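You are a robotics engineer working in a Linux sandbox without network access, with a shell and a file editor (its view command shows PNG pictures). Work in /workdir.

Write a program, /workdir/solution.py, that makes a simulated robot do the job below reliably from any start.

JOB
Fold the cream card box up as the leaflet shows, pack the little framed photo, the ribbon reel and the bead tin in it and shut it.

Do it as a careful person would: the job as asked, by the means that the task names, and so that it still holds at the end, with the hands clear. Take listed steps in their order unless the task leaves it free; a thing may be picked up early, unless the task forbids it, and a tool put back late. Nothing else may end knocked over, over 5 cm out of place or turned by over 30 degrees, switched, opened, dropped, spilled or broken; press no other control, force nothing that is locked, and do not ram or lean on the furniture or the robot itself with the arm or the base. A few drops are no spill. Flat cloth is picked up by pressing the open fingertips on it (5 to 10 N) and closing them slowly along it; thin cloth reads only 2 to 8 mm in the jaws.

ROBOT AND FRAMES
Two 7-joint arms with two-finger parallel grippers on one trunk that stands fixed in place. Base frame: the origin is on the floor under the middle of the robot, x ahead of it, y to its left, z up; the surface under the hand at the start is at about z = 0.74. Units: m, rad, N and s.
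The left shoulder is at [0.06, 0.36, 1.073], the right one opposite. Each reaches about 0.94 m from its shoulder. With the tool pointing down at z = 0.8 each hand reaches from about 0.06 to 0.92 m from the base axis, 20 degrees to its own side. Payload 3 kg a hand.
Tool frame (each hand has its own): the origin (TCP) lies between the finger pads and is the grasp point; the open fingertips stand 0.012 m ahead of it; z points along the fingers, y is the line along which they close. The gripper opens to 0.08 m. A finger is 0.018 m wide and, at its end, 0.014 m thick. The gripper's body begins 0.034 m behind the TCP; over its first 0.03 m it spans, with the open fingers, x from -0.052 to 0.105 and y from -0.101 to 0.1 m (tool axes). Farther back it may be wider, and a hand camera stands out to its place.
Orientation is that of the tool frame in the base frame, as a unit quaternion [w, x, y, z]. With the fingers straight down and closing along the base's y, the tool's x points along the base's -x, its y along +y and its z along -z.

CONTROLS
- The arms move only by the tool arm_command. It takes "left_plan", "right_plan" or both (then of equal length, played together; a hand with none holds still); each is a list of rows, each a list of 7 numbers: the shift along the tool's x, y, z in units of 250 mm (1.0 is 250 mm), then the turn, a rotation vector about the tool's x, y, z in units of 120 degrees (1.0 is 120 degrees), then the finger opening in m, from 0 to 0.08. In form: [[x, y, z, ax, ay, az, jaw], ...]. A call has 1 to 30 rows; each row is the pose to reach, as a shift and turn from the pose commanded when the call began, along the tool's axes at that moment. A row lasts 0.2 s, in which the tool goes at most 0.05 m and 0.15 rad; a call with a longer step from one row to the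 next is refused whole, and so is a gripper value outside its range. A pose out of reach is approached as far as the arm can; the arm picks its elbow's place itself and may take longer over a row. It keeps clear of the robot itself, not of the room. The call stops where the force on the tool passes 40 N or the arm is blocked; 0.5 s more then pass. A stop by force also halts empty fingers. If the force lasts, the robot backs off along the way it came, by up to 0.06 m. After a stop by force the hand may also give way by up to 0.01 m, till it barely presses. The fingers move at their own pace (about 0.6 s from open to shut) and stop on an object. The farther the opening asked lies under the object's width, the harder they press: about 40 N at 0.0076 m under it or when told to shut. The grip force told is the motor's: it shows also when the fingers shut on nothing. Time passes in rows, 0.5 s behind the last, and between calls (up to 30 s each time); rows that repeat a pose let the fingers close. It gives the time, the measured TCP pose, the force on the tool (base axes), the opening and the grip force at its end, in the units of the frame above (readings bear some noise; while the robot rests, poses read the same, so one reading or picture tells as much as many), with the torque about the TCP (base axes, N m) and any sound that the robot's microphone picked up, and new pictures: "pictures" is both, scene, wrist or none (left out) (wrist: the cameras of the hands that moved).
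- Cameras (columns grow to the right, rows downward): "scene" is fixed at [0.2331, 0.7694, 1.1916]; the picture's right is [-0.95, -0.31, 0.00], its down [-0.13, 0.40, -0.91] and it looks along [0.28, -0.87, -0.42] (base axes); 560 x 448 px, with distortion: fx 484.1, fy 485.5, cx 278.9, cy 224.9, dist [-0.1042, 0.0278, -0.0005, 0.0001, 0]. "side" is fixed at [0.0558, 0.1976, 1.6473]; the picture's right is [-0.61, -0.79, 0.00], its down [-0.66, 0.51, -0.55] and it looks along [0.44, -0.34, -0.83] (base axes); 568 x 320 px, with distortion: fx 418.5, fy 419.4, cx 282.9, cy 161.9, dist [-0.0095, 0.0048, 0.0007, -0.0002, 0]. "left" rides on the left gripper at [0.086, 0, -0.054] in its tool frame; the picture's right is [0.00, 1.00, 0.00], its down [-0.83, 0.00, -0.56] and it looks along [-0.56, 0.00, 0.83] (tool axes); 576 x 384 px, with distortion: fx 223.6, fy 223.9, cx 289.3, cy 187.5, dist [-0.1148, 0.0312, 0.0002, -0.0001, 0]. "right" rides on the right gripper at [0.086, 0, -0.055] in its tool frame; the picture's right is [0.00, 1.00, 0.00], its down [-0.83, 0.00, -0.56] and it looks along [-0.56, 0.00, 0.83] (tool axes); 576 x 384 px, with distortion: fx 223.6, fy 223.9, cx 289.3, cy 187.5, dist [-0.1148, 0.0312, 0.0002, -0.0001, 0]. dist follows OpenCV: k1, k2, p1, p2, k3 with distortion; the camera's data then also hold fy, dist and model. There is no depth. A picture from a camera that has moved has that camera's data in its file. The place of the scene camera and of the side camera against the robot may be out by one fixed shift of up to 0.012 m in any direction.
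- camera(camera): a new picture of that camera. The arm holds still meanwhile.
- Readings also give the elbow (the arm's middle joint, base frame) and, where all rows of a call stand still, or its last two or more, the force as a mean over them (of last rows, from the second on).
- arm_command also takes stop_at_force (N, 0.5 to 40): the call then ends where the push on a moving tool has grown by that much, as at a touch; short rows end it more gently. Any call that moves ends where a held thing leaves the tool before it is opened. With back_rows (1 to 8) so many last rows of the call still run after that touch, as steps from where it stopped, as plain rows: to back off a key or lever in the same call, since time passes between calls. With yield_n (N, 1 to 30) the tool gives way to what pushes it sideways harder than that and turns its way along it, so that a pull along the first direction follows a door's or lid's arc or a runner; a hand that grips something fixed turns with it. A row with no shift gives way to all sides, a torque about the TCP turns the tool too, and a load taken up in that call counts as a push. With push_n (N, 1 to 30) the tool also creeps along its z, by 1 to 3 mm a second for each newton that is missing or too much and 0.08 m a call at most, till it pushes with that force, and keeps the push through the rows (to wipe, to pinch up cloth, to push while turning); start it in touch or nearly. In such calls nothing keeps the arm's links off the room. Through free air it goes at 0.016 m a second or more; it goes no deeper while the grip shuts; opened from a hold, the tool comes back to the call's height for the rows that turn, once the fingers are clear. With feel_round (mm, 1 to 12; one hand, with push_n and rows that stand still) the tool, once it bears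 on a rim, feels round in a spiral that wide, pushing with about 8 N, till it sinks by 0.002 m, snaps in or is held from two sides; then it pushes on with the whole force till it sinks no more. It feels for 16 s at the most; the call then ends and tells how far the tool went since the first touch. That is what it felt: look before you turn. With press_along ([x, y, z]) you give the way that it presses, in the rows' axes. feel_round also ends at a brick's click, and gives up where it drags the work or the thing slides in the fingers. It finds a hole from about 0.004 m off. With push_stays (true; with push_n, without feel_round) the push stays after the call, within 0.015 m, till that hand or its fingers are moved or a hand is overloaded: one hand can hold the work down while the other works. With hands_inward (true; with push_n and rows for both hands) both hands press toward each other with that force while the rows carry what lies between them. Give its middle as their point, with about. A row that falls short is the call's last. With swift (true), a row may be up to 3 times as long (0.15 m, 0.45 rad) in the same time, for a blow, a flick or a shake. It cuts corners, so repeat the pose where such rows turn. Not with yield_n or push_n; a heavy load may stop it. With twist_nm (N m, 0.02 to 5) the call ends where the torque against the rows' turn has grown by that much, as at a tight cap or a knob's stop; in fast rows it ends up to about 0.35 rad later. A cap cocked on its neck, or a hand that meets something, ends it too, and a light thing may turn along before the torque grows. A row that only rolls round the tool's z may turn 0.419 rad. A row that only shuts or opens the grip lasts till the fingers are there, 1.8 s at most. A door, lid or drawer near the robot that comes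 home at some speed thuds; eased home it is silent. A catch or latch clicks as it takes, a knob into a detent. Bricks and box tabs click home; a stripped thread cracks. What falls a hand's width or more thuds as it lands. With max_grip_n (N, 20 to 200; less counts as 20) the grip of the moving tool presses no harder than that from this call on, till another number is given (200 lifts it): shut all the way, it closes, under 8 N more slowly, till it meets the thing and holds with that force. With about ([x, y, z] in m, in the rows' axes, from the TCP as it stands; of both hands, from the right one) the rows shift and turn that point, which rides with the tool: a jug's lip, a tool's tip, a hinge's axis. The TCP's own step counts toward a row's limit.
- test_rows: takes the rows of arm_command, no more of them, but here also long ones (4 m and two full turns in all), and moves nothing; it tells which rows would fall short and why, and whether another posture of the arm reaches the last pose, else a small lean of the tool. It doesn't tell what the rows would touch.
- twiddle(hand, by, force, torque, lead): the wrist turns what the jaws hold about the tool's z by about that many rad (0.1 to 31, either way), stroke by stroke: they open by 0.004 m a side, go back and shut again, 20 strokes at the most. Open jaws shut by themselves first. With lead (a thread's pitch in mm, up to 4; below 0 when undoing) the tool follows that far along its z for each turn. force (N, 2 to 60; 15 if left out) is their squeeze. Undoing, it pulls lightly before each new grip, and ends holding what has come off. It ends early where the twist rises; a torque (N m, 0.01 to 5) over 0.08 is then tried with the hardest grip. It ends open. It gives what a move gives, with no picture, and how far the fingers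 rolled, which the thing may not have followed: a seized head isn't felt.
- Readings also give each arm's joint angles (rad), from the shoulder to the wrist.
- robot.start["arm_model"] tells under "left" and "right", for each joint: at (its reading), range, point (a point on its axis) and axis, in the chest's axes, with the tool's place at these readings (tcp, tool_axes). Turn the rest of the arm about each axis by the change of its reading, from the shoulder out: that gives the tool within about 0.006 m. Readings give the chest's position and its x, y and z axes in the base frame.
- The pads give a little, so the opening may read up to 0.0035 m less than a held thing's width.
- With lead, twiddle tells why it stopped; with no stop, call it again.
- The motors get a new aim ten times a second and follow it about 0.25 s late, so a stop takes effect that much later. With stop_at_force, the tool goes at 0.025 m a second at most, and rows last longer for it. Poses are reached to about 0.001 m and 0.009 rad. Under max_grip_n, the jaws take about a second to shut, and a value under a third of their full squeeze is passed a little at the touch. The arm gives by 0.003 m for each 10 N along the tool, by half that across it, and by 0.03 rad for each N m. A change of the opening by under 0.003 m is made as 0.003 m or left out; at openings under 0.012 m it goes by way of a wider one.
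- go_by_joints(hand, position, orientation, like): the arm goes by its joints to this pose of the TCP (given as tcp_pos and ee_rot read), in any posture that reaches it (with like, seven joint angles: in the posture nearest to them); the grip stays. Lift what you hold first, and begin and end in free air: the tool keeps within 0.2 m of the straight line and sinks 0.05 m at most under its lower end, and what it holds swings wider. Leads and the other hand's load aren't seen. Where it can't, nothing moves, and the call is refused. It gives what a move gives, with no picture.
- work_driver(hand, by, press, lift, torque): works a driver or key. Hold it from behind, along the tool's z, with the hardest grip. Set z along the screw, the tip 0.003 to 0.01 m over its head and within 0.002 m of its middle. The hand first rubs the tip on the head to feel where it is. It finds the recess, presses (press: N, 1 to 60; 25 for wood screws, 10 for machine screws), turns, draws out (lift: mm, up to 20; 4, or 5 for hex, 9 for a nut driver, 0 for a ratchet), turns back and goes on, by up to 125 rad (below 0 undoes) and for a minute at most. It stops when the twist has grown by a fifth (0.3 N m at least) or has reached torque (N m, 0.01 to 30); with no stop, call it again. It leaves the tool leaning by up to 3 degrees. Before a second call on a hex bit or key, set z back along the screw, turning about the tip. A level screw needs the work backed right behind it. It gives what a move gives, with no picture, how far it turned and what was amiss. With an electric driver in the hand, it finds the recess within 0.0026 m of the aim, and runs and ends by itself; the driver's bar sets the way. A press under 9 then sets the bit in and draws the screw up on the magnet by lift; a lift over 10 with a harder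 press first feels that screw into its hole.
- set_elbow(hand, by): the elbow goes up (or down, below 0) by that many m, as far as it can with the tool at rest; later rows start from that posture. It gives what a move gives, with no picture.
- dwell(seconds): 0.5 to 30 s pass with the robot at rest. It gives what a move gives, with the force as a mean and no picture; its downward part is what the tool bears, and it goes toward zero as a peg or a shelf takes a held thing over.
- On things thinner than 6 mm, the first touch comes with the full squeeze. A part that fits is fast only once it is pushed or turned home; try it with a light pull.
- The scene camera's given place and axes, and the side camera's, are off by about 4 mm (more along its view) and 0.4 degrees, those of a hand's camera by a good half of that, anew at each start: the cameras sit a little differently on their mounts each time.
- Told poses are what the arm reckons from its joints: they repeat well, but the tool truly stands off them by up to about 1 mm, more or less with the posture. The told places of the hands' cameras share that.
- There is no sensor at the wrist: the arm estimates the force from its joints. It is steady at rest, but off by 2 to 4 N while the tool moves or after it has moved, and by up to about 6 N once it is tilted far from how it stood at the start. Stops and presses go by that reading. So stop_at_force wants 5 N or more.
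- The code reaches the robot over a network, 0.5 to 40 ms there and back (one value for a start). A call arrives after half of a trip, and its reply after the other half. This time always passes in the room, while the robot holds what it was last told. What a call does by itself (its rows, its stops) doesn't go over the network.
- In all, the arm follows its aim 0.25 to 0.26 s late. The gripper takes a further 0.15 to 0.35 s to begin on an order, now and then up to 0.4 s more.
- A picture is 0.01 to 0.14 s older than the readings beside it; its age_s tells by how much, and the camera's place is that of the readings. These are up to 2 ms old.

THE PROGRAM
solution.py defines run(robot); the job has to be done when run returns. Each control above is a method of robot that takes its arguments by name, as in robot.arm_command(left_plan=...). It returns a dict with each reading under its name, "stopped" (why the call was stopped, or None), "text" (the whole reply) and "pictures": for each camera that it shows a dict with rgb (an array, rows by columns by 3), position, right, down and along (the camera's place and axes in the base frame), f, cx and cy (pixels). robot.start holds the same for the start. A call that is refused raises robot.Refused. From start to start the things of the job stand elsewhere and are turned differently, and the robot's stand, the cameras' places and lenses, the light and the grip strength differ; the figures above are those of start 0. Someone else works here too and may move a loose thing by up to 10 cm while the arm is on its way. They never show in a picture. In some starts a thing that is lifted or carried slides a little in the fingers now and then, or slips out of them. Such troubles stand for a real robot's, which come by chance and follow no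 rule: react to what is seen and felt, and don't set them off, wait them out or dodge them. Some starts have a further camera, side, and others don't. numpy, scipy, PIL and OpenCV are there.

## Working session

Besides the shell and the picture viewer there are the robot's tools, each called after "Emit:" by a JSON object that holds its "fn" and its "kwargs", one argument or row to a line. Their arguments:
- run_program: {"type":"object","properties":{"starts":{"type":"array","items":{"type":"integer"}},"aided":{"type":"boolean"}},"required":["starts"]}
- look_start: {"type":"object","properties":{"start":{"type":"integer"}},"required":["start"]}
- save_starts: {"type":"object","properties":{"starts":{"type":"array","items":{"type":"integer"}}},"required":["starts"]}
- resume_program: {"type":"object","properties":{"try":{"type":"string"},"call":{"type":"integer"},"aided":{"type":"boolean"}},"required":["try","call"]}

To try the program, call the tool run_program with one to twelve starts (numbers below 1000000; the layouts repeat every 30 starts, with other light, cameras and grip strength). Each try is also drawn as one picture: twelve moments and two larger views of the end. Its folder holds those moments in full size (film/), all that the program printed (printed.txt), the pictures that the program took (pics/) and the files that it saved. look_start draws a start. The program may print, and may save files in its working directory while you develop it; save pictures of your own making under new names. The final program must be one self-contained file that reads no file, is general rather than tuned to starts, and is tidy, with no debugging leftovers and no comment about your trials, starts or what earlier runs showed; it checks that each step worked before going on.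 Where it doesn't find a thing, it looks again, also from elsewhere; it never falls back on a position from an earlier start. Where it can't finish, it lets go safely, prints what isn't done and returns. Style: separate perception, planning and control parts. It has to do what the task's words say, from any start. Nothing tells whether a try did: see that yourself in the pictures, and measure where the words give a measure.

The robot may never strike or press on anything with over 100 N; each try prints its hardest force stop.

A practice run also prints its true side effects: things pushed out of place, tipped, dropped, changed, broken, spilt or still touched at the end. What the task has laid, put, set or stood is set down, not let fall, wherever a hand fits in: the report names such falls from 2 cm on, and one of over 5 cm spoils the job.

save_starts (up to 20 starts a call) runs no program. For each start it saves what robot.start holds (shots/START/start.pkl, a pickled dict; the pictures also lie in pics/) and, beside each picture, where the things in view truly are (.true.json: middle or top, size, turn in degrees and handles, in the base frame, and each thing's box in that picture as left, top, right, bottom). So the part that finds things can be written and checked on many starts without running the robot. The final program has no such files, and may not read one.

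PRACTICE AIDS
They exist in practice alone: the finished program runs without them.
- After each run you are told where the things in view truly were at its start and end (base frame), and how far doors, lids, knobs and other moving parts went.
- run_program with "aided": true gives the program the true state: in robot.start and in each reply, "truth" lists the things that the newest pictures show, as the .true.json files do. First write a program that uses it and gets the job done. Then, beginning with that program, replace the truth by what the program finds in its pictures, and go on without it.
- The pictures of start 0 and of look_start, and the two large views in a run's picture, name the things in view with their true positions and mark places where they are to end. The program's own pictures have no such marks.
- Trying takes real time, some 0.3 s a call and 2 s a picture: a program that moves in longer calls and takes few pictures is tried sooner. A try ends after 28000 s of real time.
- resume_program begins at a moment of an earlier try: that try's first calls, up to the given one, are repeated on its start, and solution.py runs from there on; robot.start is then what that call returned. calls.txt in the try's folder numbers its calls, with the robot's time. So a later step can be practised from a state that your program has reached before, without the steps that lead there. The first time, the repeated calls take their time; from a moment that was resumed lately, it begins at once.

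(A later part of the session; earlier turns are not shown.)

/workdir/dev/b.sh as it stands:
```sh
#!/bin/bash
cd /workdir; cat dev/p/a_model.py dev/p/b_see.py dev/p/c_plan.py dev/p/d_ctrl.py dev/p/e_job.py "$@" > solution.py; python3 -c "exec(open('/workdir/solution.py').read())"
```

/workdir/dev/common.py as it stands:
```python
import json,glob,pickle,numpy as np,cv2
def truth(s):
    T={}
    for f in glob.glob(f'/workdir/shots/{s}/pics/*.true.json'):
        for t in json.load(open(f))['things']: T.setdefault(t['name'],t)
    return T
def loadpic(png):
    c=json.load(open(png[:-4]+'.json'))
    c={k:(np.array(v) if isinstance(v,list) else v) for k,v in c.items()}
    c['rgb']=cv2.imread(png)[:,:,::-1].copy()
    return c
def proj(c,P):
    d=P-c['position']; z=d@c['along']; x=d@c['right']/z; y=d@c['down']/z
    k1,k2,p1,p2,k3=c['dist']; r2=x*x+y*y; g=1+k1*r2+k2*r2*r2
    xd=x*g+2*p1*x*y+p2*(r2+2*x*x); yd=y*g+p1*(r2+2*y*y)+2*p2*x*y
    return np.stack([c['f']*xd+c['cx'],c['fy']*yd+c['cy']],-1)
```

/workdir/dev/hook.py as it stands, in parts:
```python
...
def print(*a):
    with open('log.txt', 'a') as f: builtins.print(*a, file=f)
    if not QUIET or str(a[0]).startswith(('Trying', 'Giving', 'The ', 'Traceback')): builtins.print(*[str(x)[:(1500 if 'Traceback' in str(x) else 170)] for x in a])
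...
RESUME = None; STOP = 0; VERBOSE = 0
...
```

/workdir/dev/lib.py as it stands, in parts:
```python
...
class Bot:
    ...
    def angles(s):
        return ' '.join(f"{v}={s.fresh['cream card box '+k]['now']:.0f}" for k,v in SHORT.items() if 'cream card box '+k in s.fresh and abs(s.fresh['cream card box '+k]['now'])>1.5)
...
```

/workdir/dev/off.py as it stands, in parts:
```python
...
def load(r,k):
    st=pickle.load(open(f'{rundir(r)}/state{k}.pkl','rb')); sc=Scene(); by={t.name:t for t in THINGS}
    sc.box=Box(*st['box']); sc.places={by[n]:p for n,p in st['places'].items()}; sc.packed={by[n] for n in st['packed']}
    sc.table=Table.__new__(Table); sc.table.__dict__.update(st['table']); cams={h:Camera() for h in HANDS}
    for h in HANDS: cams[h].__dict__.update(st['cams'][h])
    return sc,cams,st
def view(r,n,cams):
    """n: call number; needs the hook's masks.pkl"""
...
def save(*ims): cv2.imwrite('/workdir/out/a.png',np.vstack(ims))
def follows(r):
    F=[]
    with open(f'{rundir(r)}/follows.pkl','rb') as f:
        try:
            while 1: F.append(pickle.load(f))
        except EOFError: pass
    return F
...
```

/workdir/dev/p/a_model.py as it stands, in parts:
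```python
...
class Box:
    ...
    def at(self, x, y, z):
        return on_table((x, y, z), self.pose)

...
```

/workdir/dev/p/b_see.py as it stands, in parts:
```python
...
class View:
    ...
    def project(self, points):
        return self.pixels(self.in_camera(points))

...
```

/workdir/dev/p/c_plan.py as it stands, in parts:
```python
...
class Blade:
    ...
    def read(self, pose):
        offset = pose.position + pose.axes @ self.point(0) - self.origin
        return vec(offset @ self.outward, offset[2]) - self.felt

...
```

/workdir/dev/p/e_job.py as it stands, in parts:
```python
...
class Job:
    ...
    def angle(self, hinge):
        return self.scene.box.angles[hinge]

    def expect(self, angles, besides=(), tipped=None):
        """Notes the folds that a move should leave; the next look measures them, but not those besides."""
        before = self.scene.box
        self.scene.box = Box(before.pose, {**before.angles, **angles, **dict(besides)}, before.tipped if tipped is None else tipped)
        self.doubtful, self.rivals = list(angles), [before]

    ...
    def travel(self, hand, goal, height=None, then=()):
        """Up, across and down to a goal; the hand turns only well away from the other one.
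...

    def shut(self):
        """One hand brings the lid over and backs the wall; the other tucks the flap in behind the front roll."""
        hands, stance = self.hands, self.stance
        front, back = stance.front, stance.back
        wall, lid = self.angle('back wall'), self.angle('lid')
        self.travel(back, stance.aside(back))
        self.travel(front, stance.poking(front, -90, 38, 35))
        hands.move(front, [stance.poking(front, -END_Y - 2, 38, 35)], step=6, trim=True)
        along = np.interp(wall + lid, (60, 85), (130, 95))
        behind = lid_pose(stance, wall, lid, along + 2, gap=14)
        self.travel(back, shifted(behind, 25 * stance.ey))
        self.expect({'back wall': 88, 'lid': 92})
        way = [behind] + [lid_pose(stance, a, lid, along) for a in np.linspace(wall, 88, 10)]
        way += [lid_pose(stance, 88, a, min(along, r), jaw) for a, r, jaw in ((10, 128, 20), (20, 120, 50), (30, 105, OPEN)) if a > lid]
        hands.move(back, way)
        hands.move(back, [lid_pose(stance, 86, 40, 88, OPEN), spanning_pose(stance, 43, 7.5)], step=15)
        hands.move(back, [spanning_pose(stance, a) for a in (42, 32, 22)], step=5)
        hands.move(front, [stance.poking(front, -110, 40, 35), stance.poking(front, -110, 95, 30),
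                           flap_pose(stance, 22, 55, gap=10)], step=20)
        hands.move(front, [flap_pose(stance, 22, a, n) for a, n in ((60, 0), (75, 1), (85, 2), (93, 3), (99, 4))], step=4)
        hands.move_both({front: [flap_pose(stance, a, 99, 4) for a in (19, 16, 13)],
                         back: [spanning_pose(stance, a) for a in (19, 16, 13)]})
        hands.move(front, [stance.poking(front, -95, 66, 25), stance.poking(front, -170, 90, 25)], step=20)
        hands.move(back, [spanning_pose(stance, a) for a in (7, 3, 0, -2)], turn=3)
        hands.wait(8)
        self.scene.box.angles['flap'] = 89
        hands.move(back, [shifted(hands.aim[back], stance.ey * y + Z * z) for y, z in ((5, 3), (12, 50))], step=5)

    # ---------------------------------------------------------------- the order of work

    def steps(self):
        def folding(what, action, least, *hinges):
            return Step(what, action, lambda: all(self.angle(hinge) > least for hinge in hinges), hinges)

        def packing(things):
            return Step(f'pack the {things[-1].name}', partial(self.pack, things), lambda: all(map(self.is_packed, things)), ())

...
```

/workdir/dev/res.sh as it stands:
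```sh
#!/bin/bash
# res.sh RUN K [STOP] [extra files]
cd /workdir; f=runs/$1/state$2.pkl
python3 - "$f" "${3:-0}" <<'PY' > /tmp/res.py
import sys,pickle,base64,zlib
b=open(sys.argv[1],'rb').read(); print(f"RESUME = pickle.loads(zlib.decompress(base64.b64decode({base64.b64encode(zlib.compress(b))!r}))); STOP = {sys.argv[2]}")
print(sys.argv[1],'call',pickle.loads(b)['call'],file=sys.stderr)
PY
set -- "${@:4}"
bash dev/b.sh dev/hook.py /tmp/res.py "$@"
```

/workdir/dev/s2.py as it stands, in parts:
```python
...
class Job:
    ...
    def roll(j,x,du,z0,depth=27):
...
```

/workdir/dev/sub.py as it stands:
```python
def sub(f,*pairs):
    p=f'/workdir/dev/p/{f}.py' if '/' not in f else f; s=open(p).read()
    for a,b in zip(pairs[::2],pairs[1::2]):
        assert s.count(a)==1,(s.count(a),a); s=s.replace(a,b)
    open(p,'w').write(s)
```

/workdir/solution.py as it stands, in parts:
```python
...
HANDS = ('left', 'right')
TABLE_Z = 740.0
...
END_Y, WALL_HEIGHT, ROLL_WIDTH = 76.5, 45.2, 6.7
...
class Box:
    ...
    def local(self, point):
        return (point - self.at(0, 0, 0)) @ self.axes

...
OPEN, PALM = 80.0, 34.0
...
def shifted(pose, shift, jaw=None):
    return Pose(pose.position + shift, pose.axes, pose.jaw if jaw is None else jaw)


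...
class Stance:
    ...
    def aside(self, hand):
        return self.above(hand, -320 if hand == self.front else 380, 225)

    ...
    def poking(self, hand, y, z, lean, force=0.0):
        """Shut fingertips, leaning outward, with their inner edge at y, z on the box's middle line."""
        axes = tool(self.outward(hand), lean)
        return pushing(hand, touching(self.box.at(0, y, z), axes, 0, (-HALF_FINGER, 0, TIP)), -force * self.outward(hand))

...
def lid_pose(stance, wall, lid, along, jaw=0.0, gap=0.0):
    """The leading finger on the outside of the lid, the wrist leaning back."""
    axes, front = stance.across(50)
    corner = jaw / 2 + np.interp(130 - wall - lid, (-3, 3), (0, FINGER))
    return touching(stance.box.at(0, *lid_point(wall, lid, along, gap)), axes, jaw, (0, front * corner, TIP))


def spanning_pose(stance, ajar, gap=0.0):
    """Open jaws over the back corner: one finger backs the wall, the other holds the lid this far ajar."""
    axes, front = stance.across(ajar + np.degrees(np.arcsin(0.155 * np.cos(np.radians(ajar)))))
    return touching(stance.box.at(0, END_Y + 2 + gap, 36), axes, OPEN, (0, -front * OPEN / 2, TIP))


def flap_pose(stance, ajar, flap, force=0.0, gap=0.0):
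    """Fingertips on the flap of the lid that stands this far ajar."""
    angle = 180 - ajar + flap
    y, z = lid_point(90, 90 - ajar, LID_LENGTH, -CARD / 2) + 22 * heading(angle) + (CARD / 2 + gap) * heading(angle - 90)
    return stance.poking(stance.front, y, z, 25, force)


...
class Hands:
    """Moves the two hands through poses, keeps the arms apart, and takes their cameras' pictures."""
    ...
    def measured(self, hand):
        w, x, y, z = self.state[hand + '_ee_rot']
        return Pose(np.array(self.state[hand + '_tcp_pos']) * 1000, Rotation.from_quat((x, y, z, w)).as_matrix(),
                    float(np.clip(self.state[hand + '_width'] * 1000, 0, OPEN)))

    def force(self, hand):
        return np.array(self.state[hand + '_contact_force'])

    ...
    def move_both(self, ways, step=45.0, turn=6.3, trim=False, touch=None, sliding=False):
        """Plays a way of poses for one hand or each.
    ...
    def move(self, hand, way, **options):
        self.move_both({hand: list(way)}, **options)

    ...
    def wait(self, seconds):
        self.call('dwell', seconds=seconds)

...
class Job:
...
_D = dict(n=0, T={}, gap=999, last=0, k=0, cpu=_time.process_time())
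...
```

View /workdir/runs/089_start42/film.png

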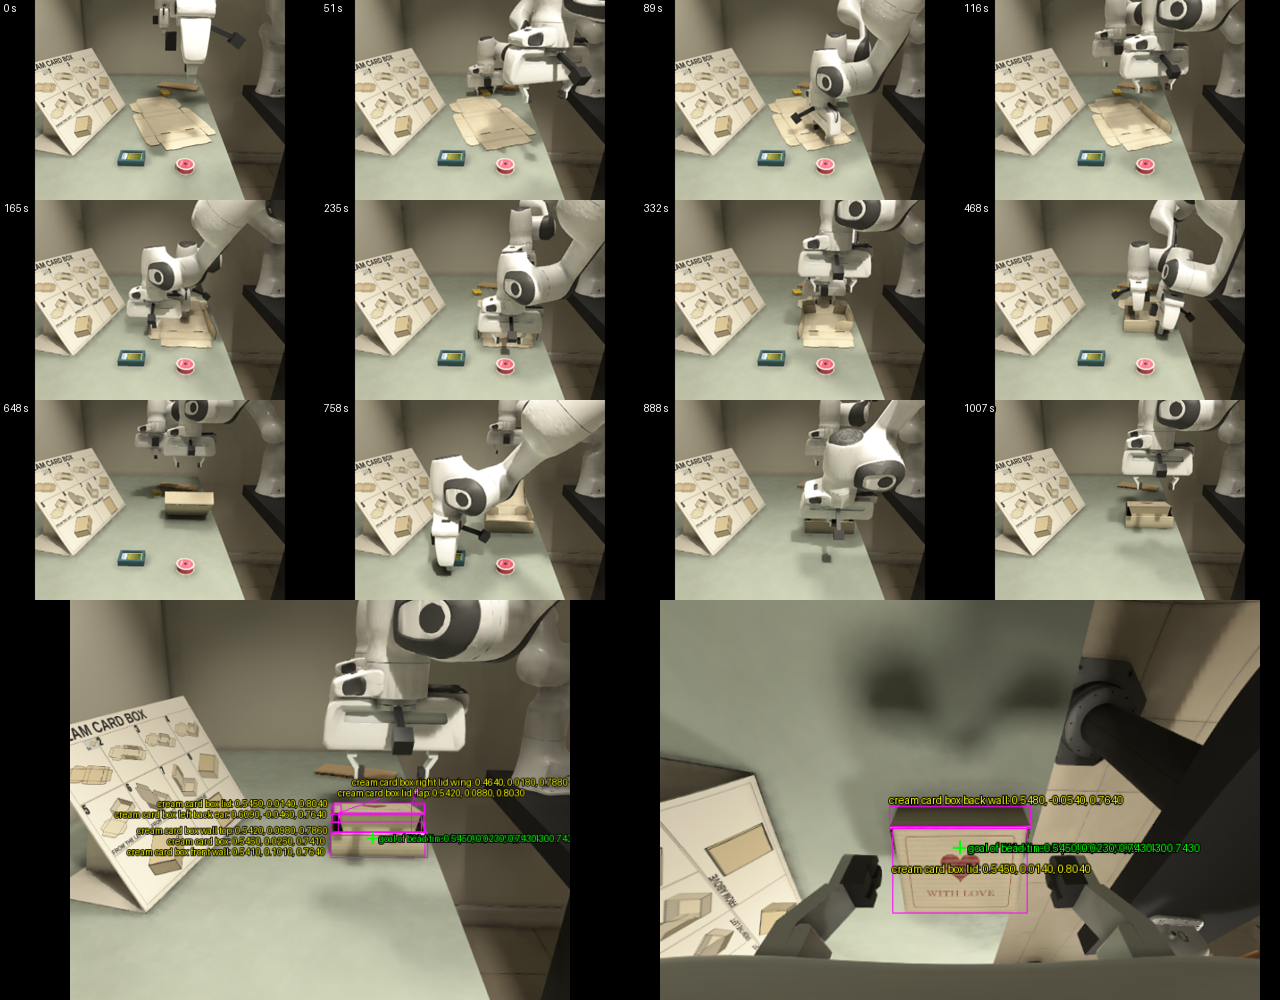

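```bash
cd /workdir; cat runs/089_start42/log.txt | cut -c1-260; sed -n 440,458p runs/089_start42/calls.txt; ls runs/089_start42/pics | tail -12
```

```text
[16 t=34 cpu=18] survey (164, 0.98) box=[608.4  67.1 202.3] err=[-1.6  0.1  0.3]
   edge 428.0 -676.0 things {'photo': array([717.1, 310.4,  92.6]), ' reel': array([565.1, 338.9,  -1.1]), 'd tin': array([ 645.4, -272.3,   16.3])} cam [array([-0.1, -0.1, -0. ,  0.1, -1.2, -1. , -0.5]), array([-0.4,  0.1, -0.1, -0.5, -1. , -2.7, -0.2])]
== 1 fold the near side (call 14)
[34 t=65 cpu=20] inspect (308, 0.98) box=[608.9  67.1 202.3] err=[-1.1  0.1  0.3] tin->[ 693 -281  749]e1
[59 t=118 cpu=25] inspect (324, 0.94) box=[609.2  69.9 203.7] err=[-1.8  0.9 -0.3] Rs=87 RFe=-12/-10 RBe=-12/-10 GAP 10
== 2 fold the far side (call 57)
[76 t=149 cpu=28] inspect (330, 0.94) box=[556.8  60.  180. ] err=[-1.2  1.  -0. ]
[101 t=202 cpu=32] inspect (347, 0.92) box=[553.3  59.7 180.9] err=[-0.7  0.7 -0.1] Ls=86 LFe=-12/-11 LBe=-12/-11 GAP 11
== 3 fold the near back ear (call 99)
[120 t=243 cpu=37] inspect (322, 0.9) box=[552.4  60.4 181. ] err=[-1.6  0.4  0. ] Rs=83 RBe=92/94
== 4 fold the far back ear (call 118)
[139 t=285 cpu=41] inspect (317, 0.93) box=[552.   60.4 181.1] err=[-1.   0.4  0.1] Ls=83 LBe=92
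== 5 fold the near front ear (call 137)
[158 t=325 cpu=44] inspect (312, 0.93) box=[551.6  60.2 181. ] err=[-1.4  0.2  0. ] RFe=90/92 LBe=92/92
== 6 fold the far front ear (call 156)
[177 t=365 cpu=48] inspect (306, 0.96) box=[551.5  60.1 181. ] err=[-0.5  0.1 -0. ] LFe=92/91
== 7 true the sides (call 175)
[198 t=398 cpu=52] inspect (294, 0.96) box=[547.9  60.  181.7] err=[-1.1  1.  -0.3] Rs=87 Ls=86
== 8 roll and lock the front wall (call 196)
   ! 217 heard: click, click
[237 t=486 cpu=58] inspect (314, 0.95) box=[546.4  59.9 181.4] err=[-0.6  0.9 -0.6] Rs=90 Ls=90 F=89/89 T=85/89 I=95/90 GAP 14
== 9 fold the back wall (call 235)
[257 t=531 cpu=63] inspect (241, 0.96) box=[545.7  59.3 181.5] Rs=90/90 Ls=90/90 B=41
== 10 fold the near wing (call 255)
[285 t=593 cpu=68] inspect (257, 0.96) box=[545.   60.8 181.6] Rw=93/94
== 11 fold the far wing (call 283)
   ! 305 stopped in row 3 (left hand): the force on the tool passed its limit at 40 N (the readings are from after the stop); the commanded pose is now the measured one
   TROUBLE at 305 ['inspect:1246', 'watch:1192', 'travel:1171', 'move:1070', 'move_both:1066']
Trying to look at the box: stopped in row 3 (left hand): the force on the tool passed its limit at 40 N (the readings are from after the stop); the commanded pose is now the measured one.
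[314 t=654 cpu=73] inspect (251, 0.93) box=[545.5  61.  180.9] Lw=94/95
== 12 fold the flap (call 312)
[342 t=714 cpu=78] inspect (247, 0.94) box=[545.1  61.4 180.6] Fl=62/60 GAP 5
== 13 set the tray down (call 340)
[360 t=746 cpu=80] inspect (274, 0.94) box=[544.5  62.4 180.2] err=[-0.5  0.4  0.2] B=38/39
== 14 pack the little framed photo (call 358)
[378 t=779 cpu=83] inspect (273, 0.93) box=[544.4  62.1 180.2] err=[-0.6  0.1  0.2] photo->[574  77 751]e0
== 15 pack the ribbon reel (call 376)
[398 t=809 cpu=85] inspect (261, 0.92) box=[544.3  62.3 180.1] err=[-0.7  0.3  0.1] reel->[521  28 752]e1
== 16 pack the bead tin (call 396)
[418 t=840 cpu=87] inspect (244, 0.92) box=[541.5  63.1 180.5] err=[-0.5  1.1 -0.5] tin->[506  88 752]e2
== 17 shut the lid (call 416)
[445 t=892 cpu=95] inspect (260, 0.94) box=[543.8  66.5 180.1] err=[-0.2  0.5 -0.9] RBe=92/89 LBe=92/89 T=85/95 I=95/84 B=85/86 L=81/80 Fl=89/88 photo->[576  82 751]? reel->[521  30 752]? tin->[508  92 752]?
   ! 454 stopped in row 4 (right hand): the force on the tool passed its limit at 50 N (the readings are from after the stop); the commanded pose is now the measured one
   TROUBLE at 454 ['carry_out:1618', 'attempt:1609', 'shut:1567', 'move:1070', 'move_both:1066']
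Trying to shut the lid: stopped in row 4 (right hand): the force on the tool passed its limit at 50 N (the readings are from after the stop); the commanded pose is now the measured one.
[464 t=934 cpu=99] inspect (262, 0.96) box=[542.9  51.2 180.9] err=[-1.1  1.2 -0.1] photo->[575  66 751]? reel->[521  13 752]? tin->[507  75 752]?
   ! 473 stopped in row 3 (right hand): the force on the tool passed its limit at 49 N (the readings are from after the stop); the commanded pose is now the measured one
   TROUBLE at 473 ['carry_out:1618', 'attempt:1609', 'shut:1567', 'move:1070', 'move_both:1066']
Trying to shut the lid: stopped in row 3 (right hand): the force on the tool passed its limit at 49 N (the readings are from after the stop); the commanded pose is now the measured one.
[483 t=970 cpu=103] inspect (252, 0.94) box=[543.1  39.2 181.3] err=[-0.9  0.2 -0.7] photo->[575  54 751]? reel->[521   1 752]? tin->[507  64 752]?
   ! 492 stopped in row 3 (right hand): the force on the tool passed its limit at 49 N (the readings are from after the stop); the commanded pose is now the measured one
   TROUBLE at 492 ['carry_out:1618', 'attempt:1609', 'shut:1567', 'move:1070', 'move_both:1066']
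Trying to shut the lid: stopped in row 3 (right hand): the force on the tool passed its limit at 49 N (the readings are from after the stop); the commanded pose is now the measured one.
[502 t=1007 cpu=106] inspect (262, 0.92) box=[543.8  25.5 182.1] err=[-1.2  0.5  0.1] photo->[575  40 751]? reel->[522 -14 752]? tin->[507  48 752]?
   TROUBLE at 502 ['<module>:74', 'run:1751', 'run:1635', 'carry_out:1626']
Giving up: could not shut the lid. Not done: shut the lid.
440 888.7 s arm_command
441 889.4 s arm_command
442 891.1 s go_by_joints
443 892.3 s arm_command
444 892.3 s camera
445 892.4 s camera
446 900.9 s go_by_joints
447 902.0 s arm_command
448 903.9 s go_by_joints
449 906.3 s arm_command
450 907.2 s arm_command
451 909.9 s go_by_joints
452 912.5 s arm_command
453 915.3 s arm_command
454 916.4 s arm_command
455 919.6 s arm_command
456 922.4 s arm_command
457 924.9 s arm_command
458 926.0 s arm_command
515_left.json
515_left.png
516_right.json
516_right.png
535_left.json
535_left.png
536_right.json
536_right.png
555_left.json
555_left.png
556_right.json
556_right.png
```

```bash
cd /workdir; cat > /tmp/v.py <<'E'
exec(open('/workdir/dev/off.py').read())
r='089_start42'
sc,cams,st=load(r,17)
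ims=[]
for n in (417,444):
    row=[]
    for m in (n,n+1):
        v=view(r,m,cams); im=v.rgb[...,::-1].astype(np.uint8)
        c=v.project(sc.box.at(0,0,40)[None])[0].astype(int)
        x0=max(0,c[0]-130); y0=max(0,c[1]-100)
        row.append(cv2.resize(im[y0:y0+200,x0:x0+260],(780,600),interpolation=cv2.INTER_CUBIC))
    ims.append(np.hstack(row))
save(*ims)
for f in follows(r):
    if f['n'] in (418,445):
        for k,t in f['truth'].items():
            if 'card box' in k: print(f['n'],k,t.get('now'),np.round(np.array(t['centre'])*1000,1))
E
python3 /tmp/v.py; sed -n 416,443p runs/089_start42/calls.txt | tr '\n' ';'
```

```text
418 cream card box None [542.  62. 741.]
416 840.1 s arm_command;417 840.1 s camera;418 840.2 s camera;419 842.9 s arm_command;420 844.6 s go_by_joints;421 845.7 s arm_command;422 846.5 s arm_command;423 848.3 s go_by_joints;424 850.8 s arm_command;425 851.8 s arm_command;426 854.1 s go_by_joints;427 856.5 s arm_command;428 859.9 s arm_command;429 861.0 s arm_command;430 862.7 s arm_command;431 864.7 s arm_command;432 867.0 s arm_command;433 868.2 s arm_command;434 870.0 s arm_command;435 872.1 s arm_command;436 880.6 s dwell;437 883.6 s arm_command;438 884.5 s arm_command;439 887.5 s go_by_joints;440 888.7 s arm_command;441 889.4 s arm_command;442 891.1 s go_by_joints;443 892.3 s arm_command;Traceback (most recent call last):
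  File "/tmp/v.py", line 17, in <module>
    if 'card box' in k: print(f['n'],k,t.get('now'),np.round(np.array(t['centre'])*1000,1))
                                                                      ~^^^^^^^^^^
KeyError: 'centre'
```

View /workdir/out/a.png

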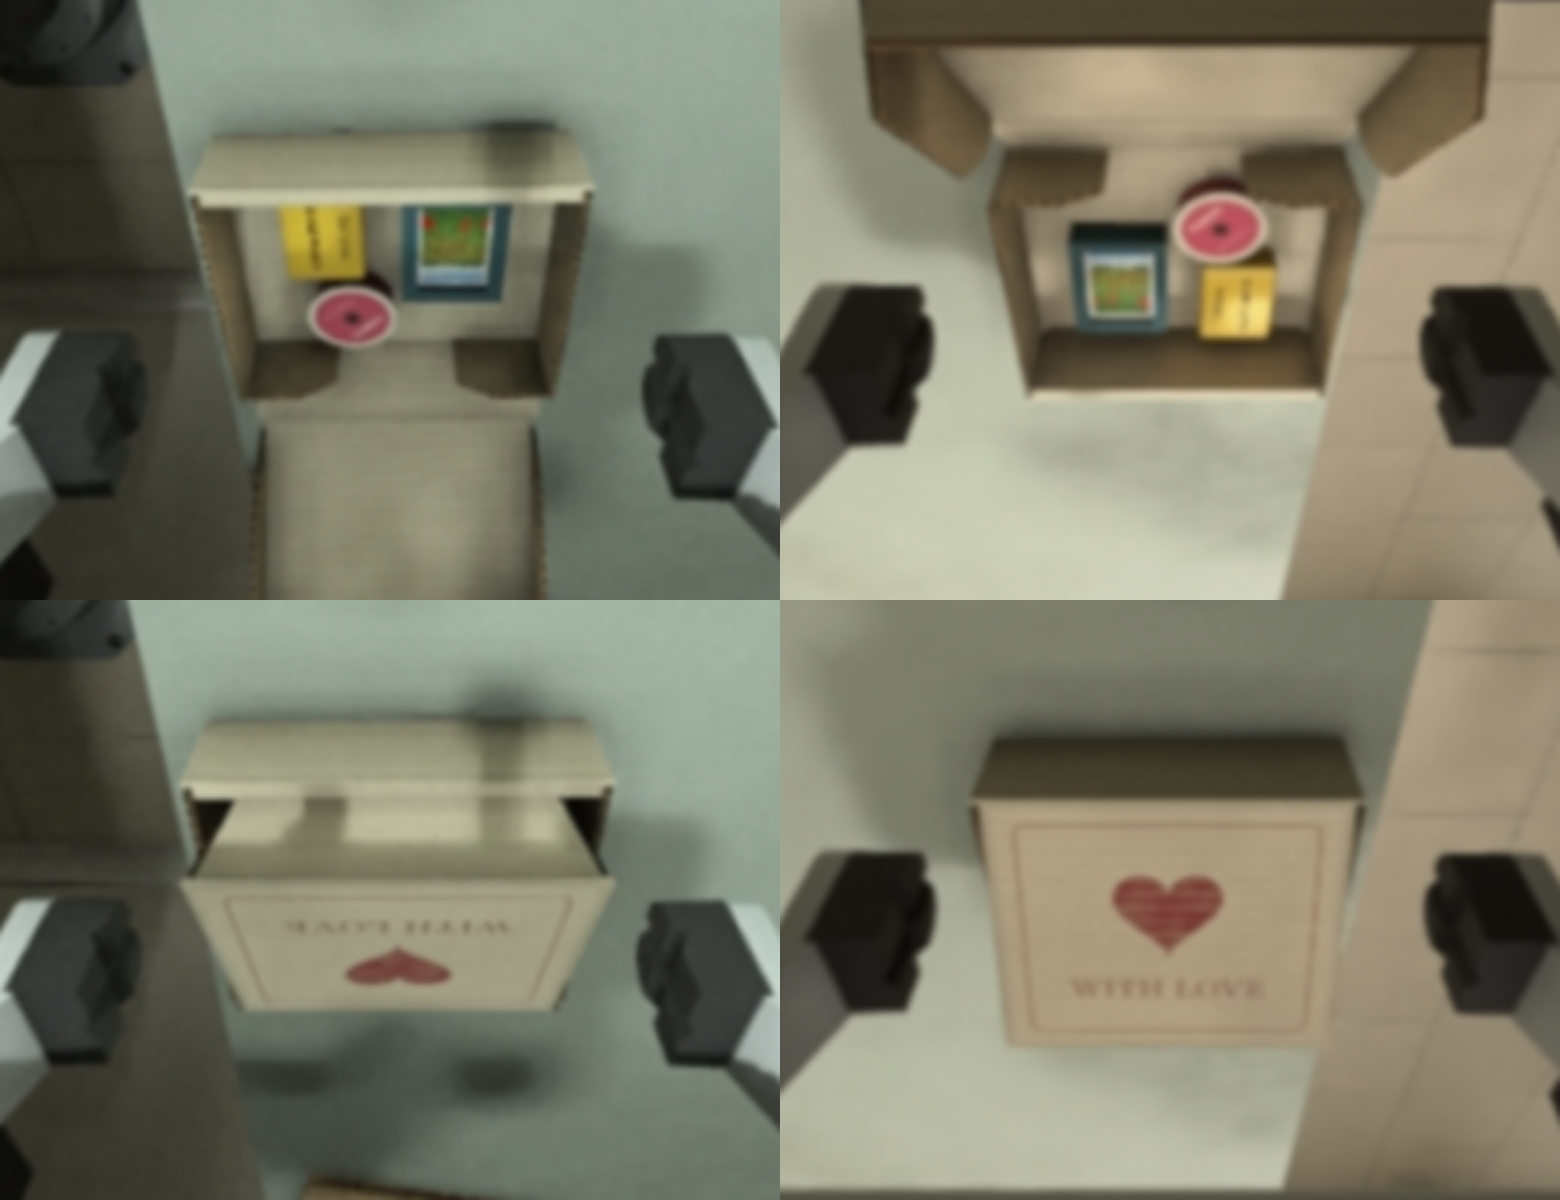

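```bash
cd /workdir; cat /tmp/trace3.py; cat > /tmp/trace4.py <<'E'
_c4 = Hands.call
_J = {}
_jinit = Job.__init__
def _hj(self, r): _jinit(self, r); _J['job'] = self
Job.__init__ = _hj
def _h4(self, control, **a):
    r = _c4(self, control, **a)
    job = _J.get('job')
    if control in ('arm_command', 'dwell') and job and job.scene.box is not None:
        b = job.scene.box; s = f"{_D['n']} {control[:3]}"
        low = False
        for h in HANDS:
            m = self.measured(h)
            if m.position[2] < TABLE_Z + 130:
                low = True
                s += f" {h[0]} {b.local(m.position)} F{self.force(h) @ b.axes} j{m.jaw:.0f}"
        if low and SHOT:
            rr = self.robot.camera(camera='scene'); T = rr.get('truth'); T = T.get('things') if isinstance(T, dict) else T
            for t in T or []:
                k = t['name'][len('cream card box '):]
                if k in ('lid', 'lid flap', 'back wall', 'wall top') and 'now' in t: s += f" {k}={t['now']:.0f}"
                if t['name'] == 'cream card box': s += f" box{b.local(np.array(t['centre'])*1000)[:2]}"
        if low: builtins.print(s)
    return r
Hands.call = _h4
SHOT = 1
E
bash dev/res.sh 089_start42 17 18 /tmp/trace4.py; cat >> solution.py <<'E'
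ATTEMPTS = 1
E
```

```text
_c3 = Hands.call
def _t3(self, control, **a):
    r = _c3(self, control, **a)
    if control != 'camera':
        n = len(a.get('left_plan') or a.get('right_plan') or [])
        print('  T', _D['n'], control[:3], 'L' if 'left_plan' in a else '', 'R' if 'right_plan' in a else '', n, 'FL', self.force('left'), 'FR', self.force('right'), 'pL', self.measured('left').position, 'pR', self.measured('right').position, 'gap', round(self.gap(self.joints())))
    return r
Hands.call = _t3
QUIET = 0runs/089_start42/state17.pkl call 416
```

Emit:
{"fn": "resume_program", "kwargs": {
  "try": "089_start42",
  "call": 416,
  "aided": true
}}

```text
start 42: the program ran to its end; ended at 891 s after 42 calls; force stops 1, the hardest at 40 N; side effects: none; picture: runs/090_start42/film.png
truly, at the start (base frame, m): cream card box middle [0.61, 0.067, 0.741], turned -158.0 degrees; little framed photo middle [0.718, 0.311, 0.748], turned -87.0 degrees; cream card box inside top [0.611, 0.065, 0.743], turned -158.0 degrees; ribbon reel middle [0.566, 0.34, 0.749], turned -103.0 degrees; bead tin middle [0.649, -0.274, 0.749], turned -71.0 degrees; cream card box inner wall middle [0.553, 0.206, 0.741], turned to 0.0 degrees (shut 90.0, open 0.0); cream card box right lid wing middle [0.593, -0.153, 0.741], turned to 0.0 degrees (shut 90.0, open 0.0); cream card box lid flap middle [0.718, -0.195, 0.741], turned to 0.0 degrees (shut 90.0, open 0.0); cream card box lid middle [0.684, -0.112, 0.741], turned to 0.0 degrees (shut 90.0, open 0.0); cream card box wall top middle [0.562, 0.182, 0.741], turned to -0.0 degrees (shut 90.0, open 0.0); cream card box left front ear middle [0.672, 0.202, 0.741], turned to -0.0 degrees (shut 90.0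, open 0.0); cream card box front wall middle [0.572, 0.158, 0.741], turned to -0.0 degrees (shut 90.0, open 0.0); cream card box right back ear middle [0.547, -0.066, 0.741], turned to 0.0 degrees (shut 90.0, open 0.0); cream card box back wall middle [0.648, -0.025, 0.741], turned to -0.0 degrees (shut 90.0, open 0.0); cream card box left lid wing middle [0.776, -0.077, 0.741], turned to 0.0 degrees (shut 90.0, open 0.0); cream card box right front ear middle [0.47, 0.119, 0.741], turned to -0.0 degrees (shut 90.0, open 0.0)
truly, at the end (base frame, m): cream card box middle [0.545, 0.067, 0.741], turned -179.0 degrees; little framed photo middle [0.576, 0.083, 0.751], turned -179.0 degrees; cream card box inside top [0.545, 0.065, 0.743], turned -179.0 degrees; ribbon reel middle [0.521, 0.032, 0.752], turned -133.0 degrees; bead tin middle [0.508, 0.093, 0.752], turned -89.0 degrees; cream card box lid flap middle [0.544, 0.131, 0.804], turned to 88.0 degrees (shut 90.0, open 0.0); cream card box wall top middle [0.543, 0.14, 0.786], turned to 94.6 degrees (shut 90.0, open 0.0); cream card box front wall middle [0.543, 0.144, 0.764], turned to 89.4 degrees (shut 90.0, open 0.0); cream card box inner wall middle [0.543, 0.137, 0.764], turned to 84.5 degrees (shut 90.0, open 0.0); cream card box right front ear middle [0.485, 0.139, 0.764], turned to 89.6 degrees (shut 90.0, open 0.0); cream card box left front ear middle [0.601, 0.141, 0.764], turned to 89.6 degrees (shut 90.0, open 0.0); cream card box back wall middle [0.546, -0.011, 0.764], turned to 85.8 degrees (shut 90.0, open 0.0); cream card box lid middle [0.545, 0.057, 0.804], turned to 80.2 degrees (shut 90.0, open 0.0); cream card box right back ear middle [0.485, -0.008, 0.764], turned to 89.3 degrees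 (shut 90.0, open 0.0); cream card box left back ear middle [0.607, -0.006, 0.764], turned to 89.3 degrees (shut 90.0, open 0.0); cream card box right lid wing middle [0.464, 0.062, 0.788], turned to 93.3 degrees (shut 90.0, open 0.0)
truly, parts that move: cream card box inner wall turns from 90 (shut) to 0 (open) degrees: 0 at the start, 0 to 101.6 on the way, 84.5 at the end; cream card box right lid wing turns from 90 (shut) to 0 (open) degrees: 0 at the start, 0 to 157.2 on the way, 93.3 at the end; cream card box lid flap turns from 90 (shut) to 0 (open) degrees: 0 at the start, 0 to 102.6 on the way, 88 at the end; cream card box lid turns from 90 (shut) to 0 (open) degrees: 0 at the start, -0.8 to 80.2 on the way, 80.2 at the end; cream card box wall top turns from 90 (shut) to 0 (open) degrees: -0 at the start, -0.3 to 97.8 on the way, 94.6 at the end; cream card box left front ear turns from 90 (shut) to 0 (open) degrees: -0 at the start, -25 to 154.1 on the way, 89.6 at the end; cream card box front wall turns from 90 (shut) to 0 (open) degrees: -0 at the start, -0.1 to 90.7 on the way, 89.4 at the end; cream card box right back ear turns from 90 (shut) to 0 (open) degrees: 0 at the start, -24 to 158 on the way, 89.3 at the end
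422 arm l [  -0.5 -103.7   42.8] F[0.4 0.3 2. ] j0 box[-0.5  1.1] wall top=88 lid flap=60 back wall=39
423 arm l [ -0.5 -93.1  42.6] F[-0.  -0.6  0.2] j0 box[-0.5  1.1] wall top=88 lid flap=60 back wall=39
425 arm l [ -0.3 -93.   42.7] F[ 0.3 -0.   0.5] j0 r [ -0.4 267.1  96.8] F[-1.3 -1.6 -1.6] j0 box[-0.5  1.1] wall top=88 lid flap=60 lid=-1
426 arm l [ -0.2 -93.3  43. ] F[ 0.9 -0.7  1.7] j0 r [ -0.8  74.  107.5] F[ 1.6 -0.2 -1.7] j80 box[-1.5  0.1] wall top=88 lid=26 back wall=91
427 arm l [ -0.3 -93.   42.8] F[ 0.4 -0.2  1.3] j0 r [-0.3 70.2 74.7] F[-0.7  0.5 -0.4] j80 box[-1.5  0.1] wall top=88 lid=40 back wall=91
428 arm l [ -1.6 -97.3  42.2] F[ -2.2 -10.5  -2.5] j0 r [-2.2 54.1 73.8] F[ 4.5 12.9 11.9] j79 box[-2.5 -1.9] wall top=88 lid=58 back wall=91 lid flap=50
429 arm l [ -0.1 -94.1 104.8] F[1.4 0.4 0.7] j0 r [-0.8 50.  67.7] F[ 0.6 -2.8  0.7] j80 box[-1.5 -3.9] lid flap=52 lid=64 back wall=91 wall top=88
430 arm l [  0.3 -74.1  87.2] F[ 0.4 -2.6  1. ] j0 r [-0.9 50.5 67.5] F[ 0.4 -0.3 -1.2] j80 box[-2.5 -0.9] lid flap=99 lid=69 wall top=88 back wall=87
431 arm l [  0.3 -76.7  64.7] F[ 0.9 -3.9  1.5] j0 r [-0.6 46.2 62.4] F[-0.3  1.1 -0.3] j80 box[-1.5 -0.9] lid flap=101 wall top=88 lid=78 back wall=88
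432 arm l [   0.3 -183.1   97.5] F[ 0.5 -0.2  0.1] j0 r [-0.5 45.4 62.7] F[-0.4 -1.1 -0.4] j80 box[-1.5 -2.9] lid=80 back wall=86 lid flap=88 wall top=88
433 arm l [   0.7 -182.8   97.9] F[ 0.6 -0.  -0.1] j0 r [-2.5 39.8 71.3] F[11.1  9.5 33.1] j79 box[-3.5 -4.9] lid=75 back wall=91 lid flap=94 wall top=94
434 dwe l [   0.7 -182.8   97.9] F[ 0.6 -0.  -0.2] j0 r [-3.4 39.3 71.5] F[ 8.5  7.3 32. ] j79 box[-3.5 -4.9] lid=75 back wall=91 lid flap=94 wall top=95
435 arm l [   0.1 -182.9   97.4] F[ 0.6 -0.1 -0.1] j0 r [ -0.9  52.4 103.5] F[-0.2 -1.6 -2.2] j80 box[-3.5 -3.9] lid=80 back wall=86 wall top=95 lid flap=88
436 arm l [   0.1 -182.9   97.3] F[0.3 0.2 0. ] j0 box[-3.5 -3.9] lid=80 back wall=86 wall top=95 lid flap=88
438 arm l [   0.1 -183.    97.4] F[1.8 0.7 0.3] j0 box[-3.5 -3.9] wall top=95 lid flap=88 lid=80
Giving up: could not shut the lid. Not done: shut the lid.
```

```bash
cd /workdir; cat > /tmp/ed.py <<'E'
exec(open('/workdir/dev/sub.py').read())
s=open('/workdir/dev/p/e_job.py').read()
a=s.index("    def shut(self):"); b=s.index("    # ---------------------------------------------------------------- the order of work")
new='''    def bring_lid_over(self, wall, lid):
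        """One hand backs the front wall; the other raises the back wall and the lid and then spans their corner."""
        hands, stance = self.hands, self.stance
        front, back = stance.front, stance.back
        self.travel(front, stance.poking(front, -90, 38, 35))
        hands.move(front, [stance.poking(front, -END_Y - 2, 38, 35)], step=6, trim=True)
        along = np.interp(wall + lid, (60, 85), (130, 95))
        behind = lid_pose(stance, wall, lid, along + 2, gap=14)
        self.travel(back, shifted(behind, 25 * stance.ey))
        way = [behind] + [lid_pose(stance, a, lid, along) for a in np.linspace(wall, 88, 10)]
        way += [lid_pose(stance, 88, max(a, lid), min(along, r), jaw) for a, r, jaw in ((10, 128, 20), (20, 120, 50), (30, 105, OPEN))]
        hands.move(back, way)
        hands.move(back, [lid_pose(stance, 86, 40, 88, OPEN), spanning_pose(stance, 43, 7.5)], step=15)
        hands.move(back, [spanning_pose(stance, a) for a in (42, 38)], step=5)
        hands.move(front, [stance.poking(front, -120, 40, 35), stance.poking(front, -120, 95, 30)], step=20)

    def shut(self):
        """One hand lowers the lid while the other keeps the flap bent in, till it is well down behind the front roll."""
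        hands, stance = self.hands, self.stance
        front, back = stance.front, stance.back
        wall, lid = self.angle('back wall'), self.angle('lid')
        ajar = 180 - wall - lid
        self.travel(back, stance.aside(back))
        self.expect({'back wall': 88, 'lid': 92})
        if ajar > 50:
            self.bring_lid_over(wall, lid)
        else:
            self.travel(front, stance.poking(front, -130, 95, 30))
            self.travel(back, spanning_pose(stance, ajar + 5, 7.5 + 0.7 * (90 - wall)))
        start = np.clip(ajar, 13, 22)
        hands.move(back, [spanning_pose(stance, a) for a in np.linspace(np.clip(ajar, 13, 38), start, 3)], step=5)
        hands.move(front, [flap_pose(stance, start, 55, gap=10)], step=20)
        hands.move(front, [flap_pose(stance, start, a, n) for a, n in ((60, 0), (75, 1), (85, 2), (93, 3), (99, 4))], step=4)
        lowering = np.linspace(start, 7, 8)
        hands.move_both({front: [flap_pose(stance, a, 99, 4) for a in lowering], back: [spanning_pose(stance, a) for a in lowering]})
        hands.move(front, [stance.poking(front, -95, 66, 25), stance.poking(front, -170, 90, 25)], step=20)
        hands.move(back, [spanning_pose(stance, a) for a in (3, 0, -2)], turn=3)
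        hands.wait(8)
        self.scene.box.angles['flap'] = 89
        hands.move(back, [shifted(hands.aim[back], stance.ey * y + Z * z) for y, z in ((5, 3), (12, 50))], step=5)

'''
open('/workdir/dev/p/e_job.py','w').write(s[:a]+new+s[b:])
sub('c_plan','''    """Fingertips on the flap of the lid that stands this far ajar."""''','''    """Fingertips on the flap of the lid that stands this far ajar, but never so low as to meet the front roll."""''',
'''    return stance.poking(stance.front, y, z, 25, force)''','''    return stance.poking(stance.front, y, max(z, 57), 25, force)''')
E
python3 /tmp/ed.py; bash dev/res.sh 089_start42 17 18 /tmp/trace4.py; echo "ATTEMPTS = 1" >> solution.py
```

```text
runs/089_start42/state17.pkl call 416
```

Emit:
{"fn": "resume_program", "kwargs": {
  "try": "089_start42",
  "call": 416,
  "aided": true
}}

```text
start 42: the program ran to its end; ended at 892 s after 45 calls; force stops 0; side effects: none; picture: runs/091_start42/film.png
truly, at the start (base frame, m): cream card box middle [0.61, 0.067, 0.741], turned -158.0 degrees; little framed photo middle [0.718, 0.311, 0.748], turned -87.0 degrees; cream card box inside top [0.611, 0.065, 0.743], turned -158.0 degrees; ribbon reel middle [0.566, 0.34, 0.749], turned -103.0 degrees; bead tin middle [0.649, -0.274, 0.749], turned -71.0 degrees; cream card box inner wall middle [0.553, 0.206, 0.741], turned to 0.0 degrees (shut 90.0, open 0.0); cream card box right lid wing middle [0.593, -0.153, 0.741], turned to 0.0 degrees (shut 90.0, open 0.0); cream card box lid flap middle [0.718, -0.195, 0.741], turned to 0.0 degrees (shut 90.0, open 0.0); cream card box lid middle [0.684, -0.112, 0.741], turned to 0.0 degrees (shut 90.0, open 0.0); cream card box wall top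 middle [0.562, 0.182, 0.741], turned to -0.0 degrees (shut 90.0, open 0.0); cream card box left front ear middle [0.672, 0.202, 0.741], turned to -0.0 degrees (shut 90.0, open 0.0); cream card box front wall middle [0.572, 0.158, 0.741], turned to -0.0 degrees (shut 90.0, open 0.0); cream card box right back ear middle [0.547, -0.066, 0.741], turned to 0.0 degrees (shut 90.0, open 0.0); cream card box back wall middle [0.648, -0.025, 0.741], turned to -0.0 degrees (shut 90.0, open 0.0); cream card box left lid wing middle [0.776, -0.077, 0.741], turned to 0.0 degrees (shut 90.0, open 0.0); cream card box right front ear middle [0.47, 0.119, 0.741], turned to -0.0 degrees (shut 90.0, open 0.0)
truly, at the end (base frame, m): cream card box middle [0.542, 0.066, 0.741], turned -180.0 degrees; little framed photo middle [0.573, 0.081, 0.751], turned 180.0 degrees; cream card box inside top [0.542, 0.064, 0.743], turned -180.0 degrees; ribbon reel middle [0.518, 0.03, 0.752], turned -134.0 degrees; bead tin middle [0.505, 0.092, 0.752], turned -90.0 degrees; cream card box wall top middle [0.541, 0.139, 0.787], turned to 87.6 degrees (shut 90.0, open 0.0); cream card box front wall middle [0.541, 0.142, 0.764], turned to 89.3 degrees (shut 90.0, open 0.0); cream card box inner wall middle [0.541, 0.135, 0.765], turned to 91.5 degrees (shut 90.0, open 0.0); cream card box lid flap middle [0.541, 0.131, 0.765], turned to 85.7 degrees (shut 90.0, open 0.0); cream card box back wall middle [0.542, -0.012, 0.764], turned to 87.3 degrees (shut 90.0, open 0.0); cream card box right back ear middle [0.481, -0.008, 0.764], turned to 89.4 degrees (shut 90.0, open 0.0); cream card box left back ear middle [0.603, -0.007, 0.764], turned to 89.4 degrees (shut 90.0, open 0.0); cream card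 box lid middle [0.542, 0.059, 0.785], turned to 93.9 degrees (shut 90.0, open 0.0); cream card box right lid wing middle [0.461, 0.06, 0.768], turned to 93.0 degrees (shut 90.0, open 0.0); cream card box left lid wing middle [0.622, 0.062, 0.768], turned to 94.2 degrees (shut 90.0, open 0.0); cream card box right side middle [0.455, 0.065, 0.764], turned to 89.5 degrees (shut 90.0, open 0.0)
truly, parts that move: cream card box inner wall turns from 90 (shut) to 0 (open) degrees: 0 at the start, 0 to 91.5 on the way, 91.5 at the end; cream card box right lid wing turns from 90 (shut) to 0 (open) degrees: 0 at the start, 0 to 93.4 on the way, 93 at the end; cream card box lid flap turns from 90 (shut) to 0 (open) degrees: 0 at the start, 0 to 98.5 on the way, 85.7 at the end; cream card box lid turns from 90 (shut) to 0 (open) degrees: 0 at the start, -0.8 to 93.9 on the way, 93.9 at the end; cream card box wall top turns from 90 (shut) to 0 (open) degrees: -0 at the start, -0 to 87.8 on the way, 87.6 at the end; cream card box left front ear turns from 90 (shut) to 0 (open) degrees: -0 at the start, -0 to -0 on the way, -0 at the end; cream card box front wall turns from 90 (shut) to 0 (open) degrees: -0 at the start, -0 to 89.4 on the way, 89.3 at the end; cream card box right back ear turns from 90 (shut) to 0 (open) degrees: 0 at the start, 0 to 92.7 on the way, 89.4 at the end
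421 arm l [  -0.7 -103.9   42.2] F[ 1.  -0.3  0.4] j0 box[-0.5  1.1] wall top=88 lid flap=60 back wall=39 lid=-1
422 arm l [ -0.3 -92.5  42.4] F[0.4 0.3 1.6] j0 box[-0.5  1.1] wall top=88 lid flap=60 back wall=39 lid=-1
424 arm l [ -0.1 -92.3  42.6] F[0.3 0.1 0.1] j0 r [ -0.2 268.4  96.3] F[-1.2 -2.5 -1.1] j0 box[-0.5  1.1] wall top=88 lid flap=60 lid=-1
425 arm l [ -0.1 -92.5  42.7] F[ 0.6 -0.9  0.9] j0 r [  0.1  73.4 107. ] F[-0.6 -0.2 -1.3] j80 box[-0.5  0.1] wall top=88 lid=27 back wall=91 lid flap=60
426 arm l [ -0.1 -92.4  42.8] F[ 0.4 -1.   1.1] j0 r [ 0.  70.2 74.3] F[ 0.7 -0.   0.2] j80 box[-0.5  0.1] wall top=88 lid=40 back wall=91
427 arm l [ -0.2 -92.5  42.7] F[ 0.9 -1.4  1.5] j0 r [ 0.4 59.  72.6] F[ 0.2 -0.9 -0.3] j80 box[-0.5  0.1] wall top=88 lid=50 back wall=91 lid flap=60
428 arm l [   0.2 -133.4  101.1] F[-0.9  0.7  1.4] j0 r [ 0.3 58.6 73. ] F[-1.  -1.7  0.1] j80 box[-0.5 -1.9] lid=49 back wall=91 wall top=88 lid flap=60
429 arm l [   0.1 -133.   101. ] F[0.5 0.4 1.3] j0 r [-0.4 50.7 67. ] F[0.9 0.4 1.1] j80 box[-0.5 -6.9] lid=64 back wall=91 lid flap=60 wall top=88
430 arm l [ -0.2 -92.8 105.4] F[1.  0.1 0.5] j0 r [ 0.4 50.4 66.8] F[ 0.2  1.2 -0.3] j80 box[-0.5 -6.9] lid flap=60 lid=64 back wall=91 wall top=88
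431 arm l [ -0.3 -74.1  87.4] F[-0.2 -2.5  1.3] j0 r [ 0.3 50.2 67. ] F[-0.1  1.4 -1.7] j80 box[-0.5 -2.9] lid flap=98 lid=72 wall top=88 back wall=84
432 arm l [ -0.6 -78.1  65. ] F[ 1.3 -3.2  1.2] j0 r [ 0.2 44.8 58.4] F[-0.5  4.5 -1.1] j80 box[-0.5  0.1] wall top=88 lid flap=91 lid=86 back wall=86
433 arm l [   0.2 -182.9   97.2] F[-0.3  0.2  0.8] j0 r [ 0.5 42.9 58.6] F[-0.4 -0.3 -1.5] j80 box[-0.5 -2.9] lid=86 back wall=87 lid flap=91 wall top=88
434 arm l [   0.1 -182.9   97.1] F[-0.7  0.   1.2] j0 r [-0.3 40.7 53.6] F[ 0.4 -1.7 -1. ] j80 box[-0.5 -2.9] lid=94 back wall=87 lid flap=86 wall top=88
435 dwe l [   0.1 -183.    97. ] F[-0.8  0.   1.2] j0 r [-0.2 40.7 53.6] F[ 0.3 -1.4 -2.3] j80 box[-0.5 -2.9] lid=94 back wall=87 lid flap=86 wall top=88
436 arm l [   0.  -182.9   97. ] F[-0.8  0.2  1.1] j0 r [ -0.   52.  102.2] F[ 0.7  0.6 -1.7] j80 box[-0.5 -2.9] lid=94 back wall=87 wall top=88
437 arm l [   0.1 -182.8   97. ] F[ 0.1 -0.4  0.6] j0 box[-0.5 -2.9] lid=94 back wall=87 wall top=88 lid flap=86
439 arm l [   0. -183.   97.] F[0.6 0.2 0.2] j0 box[-0.5 -2.9] wall top=88 lid flap=86 lid=94 back wall=87
The box is folded, packed and shut.
```

```bash
cd /workdir; cat > /tmp/x.py <<'E'
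RESUME['call'] = 443
RESUME['box'][0][:] = (543.8, 66.5, 180.1); RESUME['box'][1].update({'back wall': 85, 'lid': 81, 'flap': 89})
_s0 = Job.survey
def _s1(self):
    _s0(self)
    for h in HANDS: self.hands.aim[h] = self.hands.measured(h)._replace(jaw=OPEN)
Job.survey = _s1
ATTEMPTS = 1
E
bash dev/res.sh 089_start42 17 18 /tmp/trace4.py /tmp/x.py
```

```text
runs/089_start42/state17.pkl call 416
```

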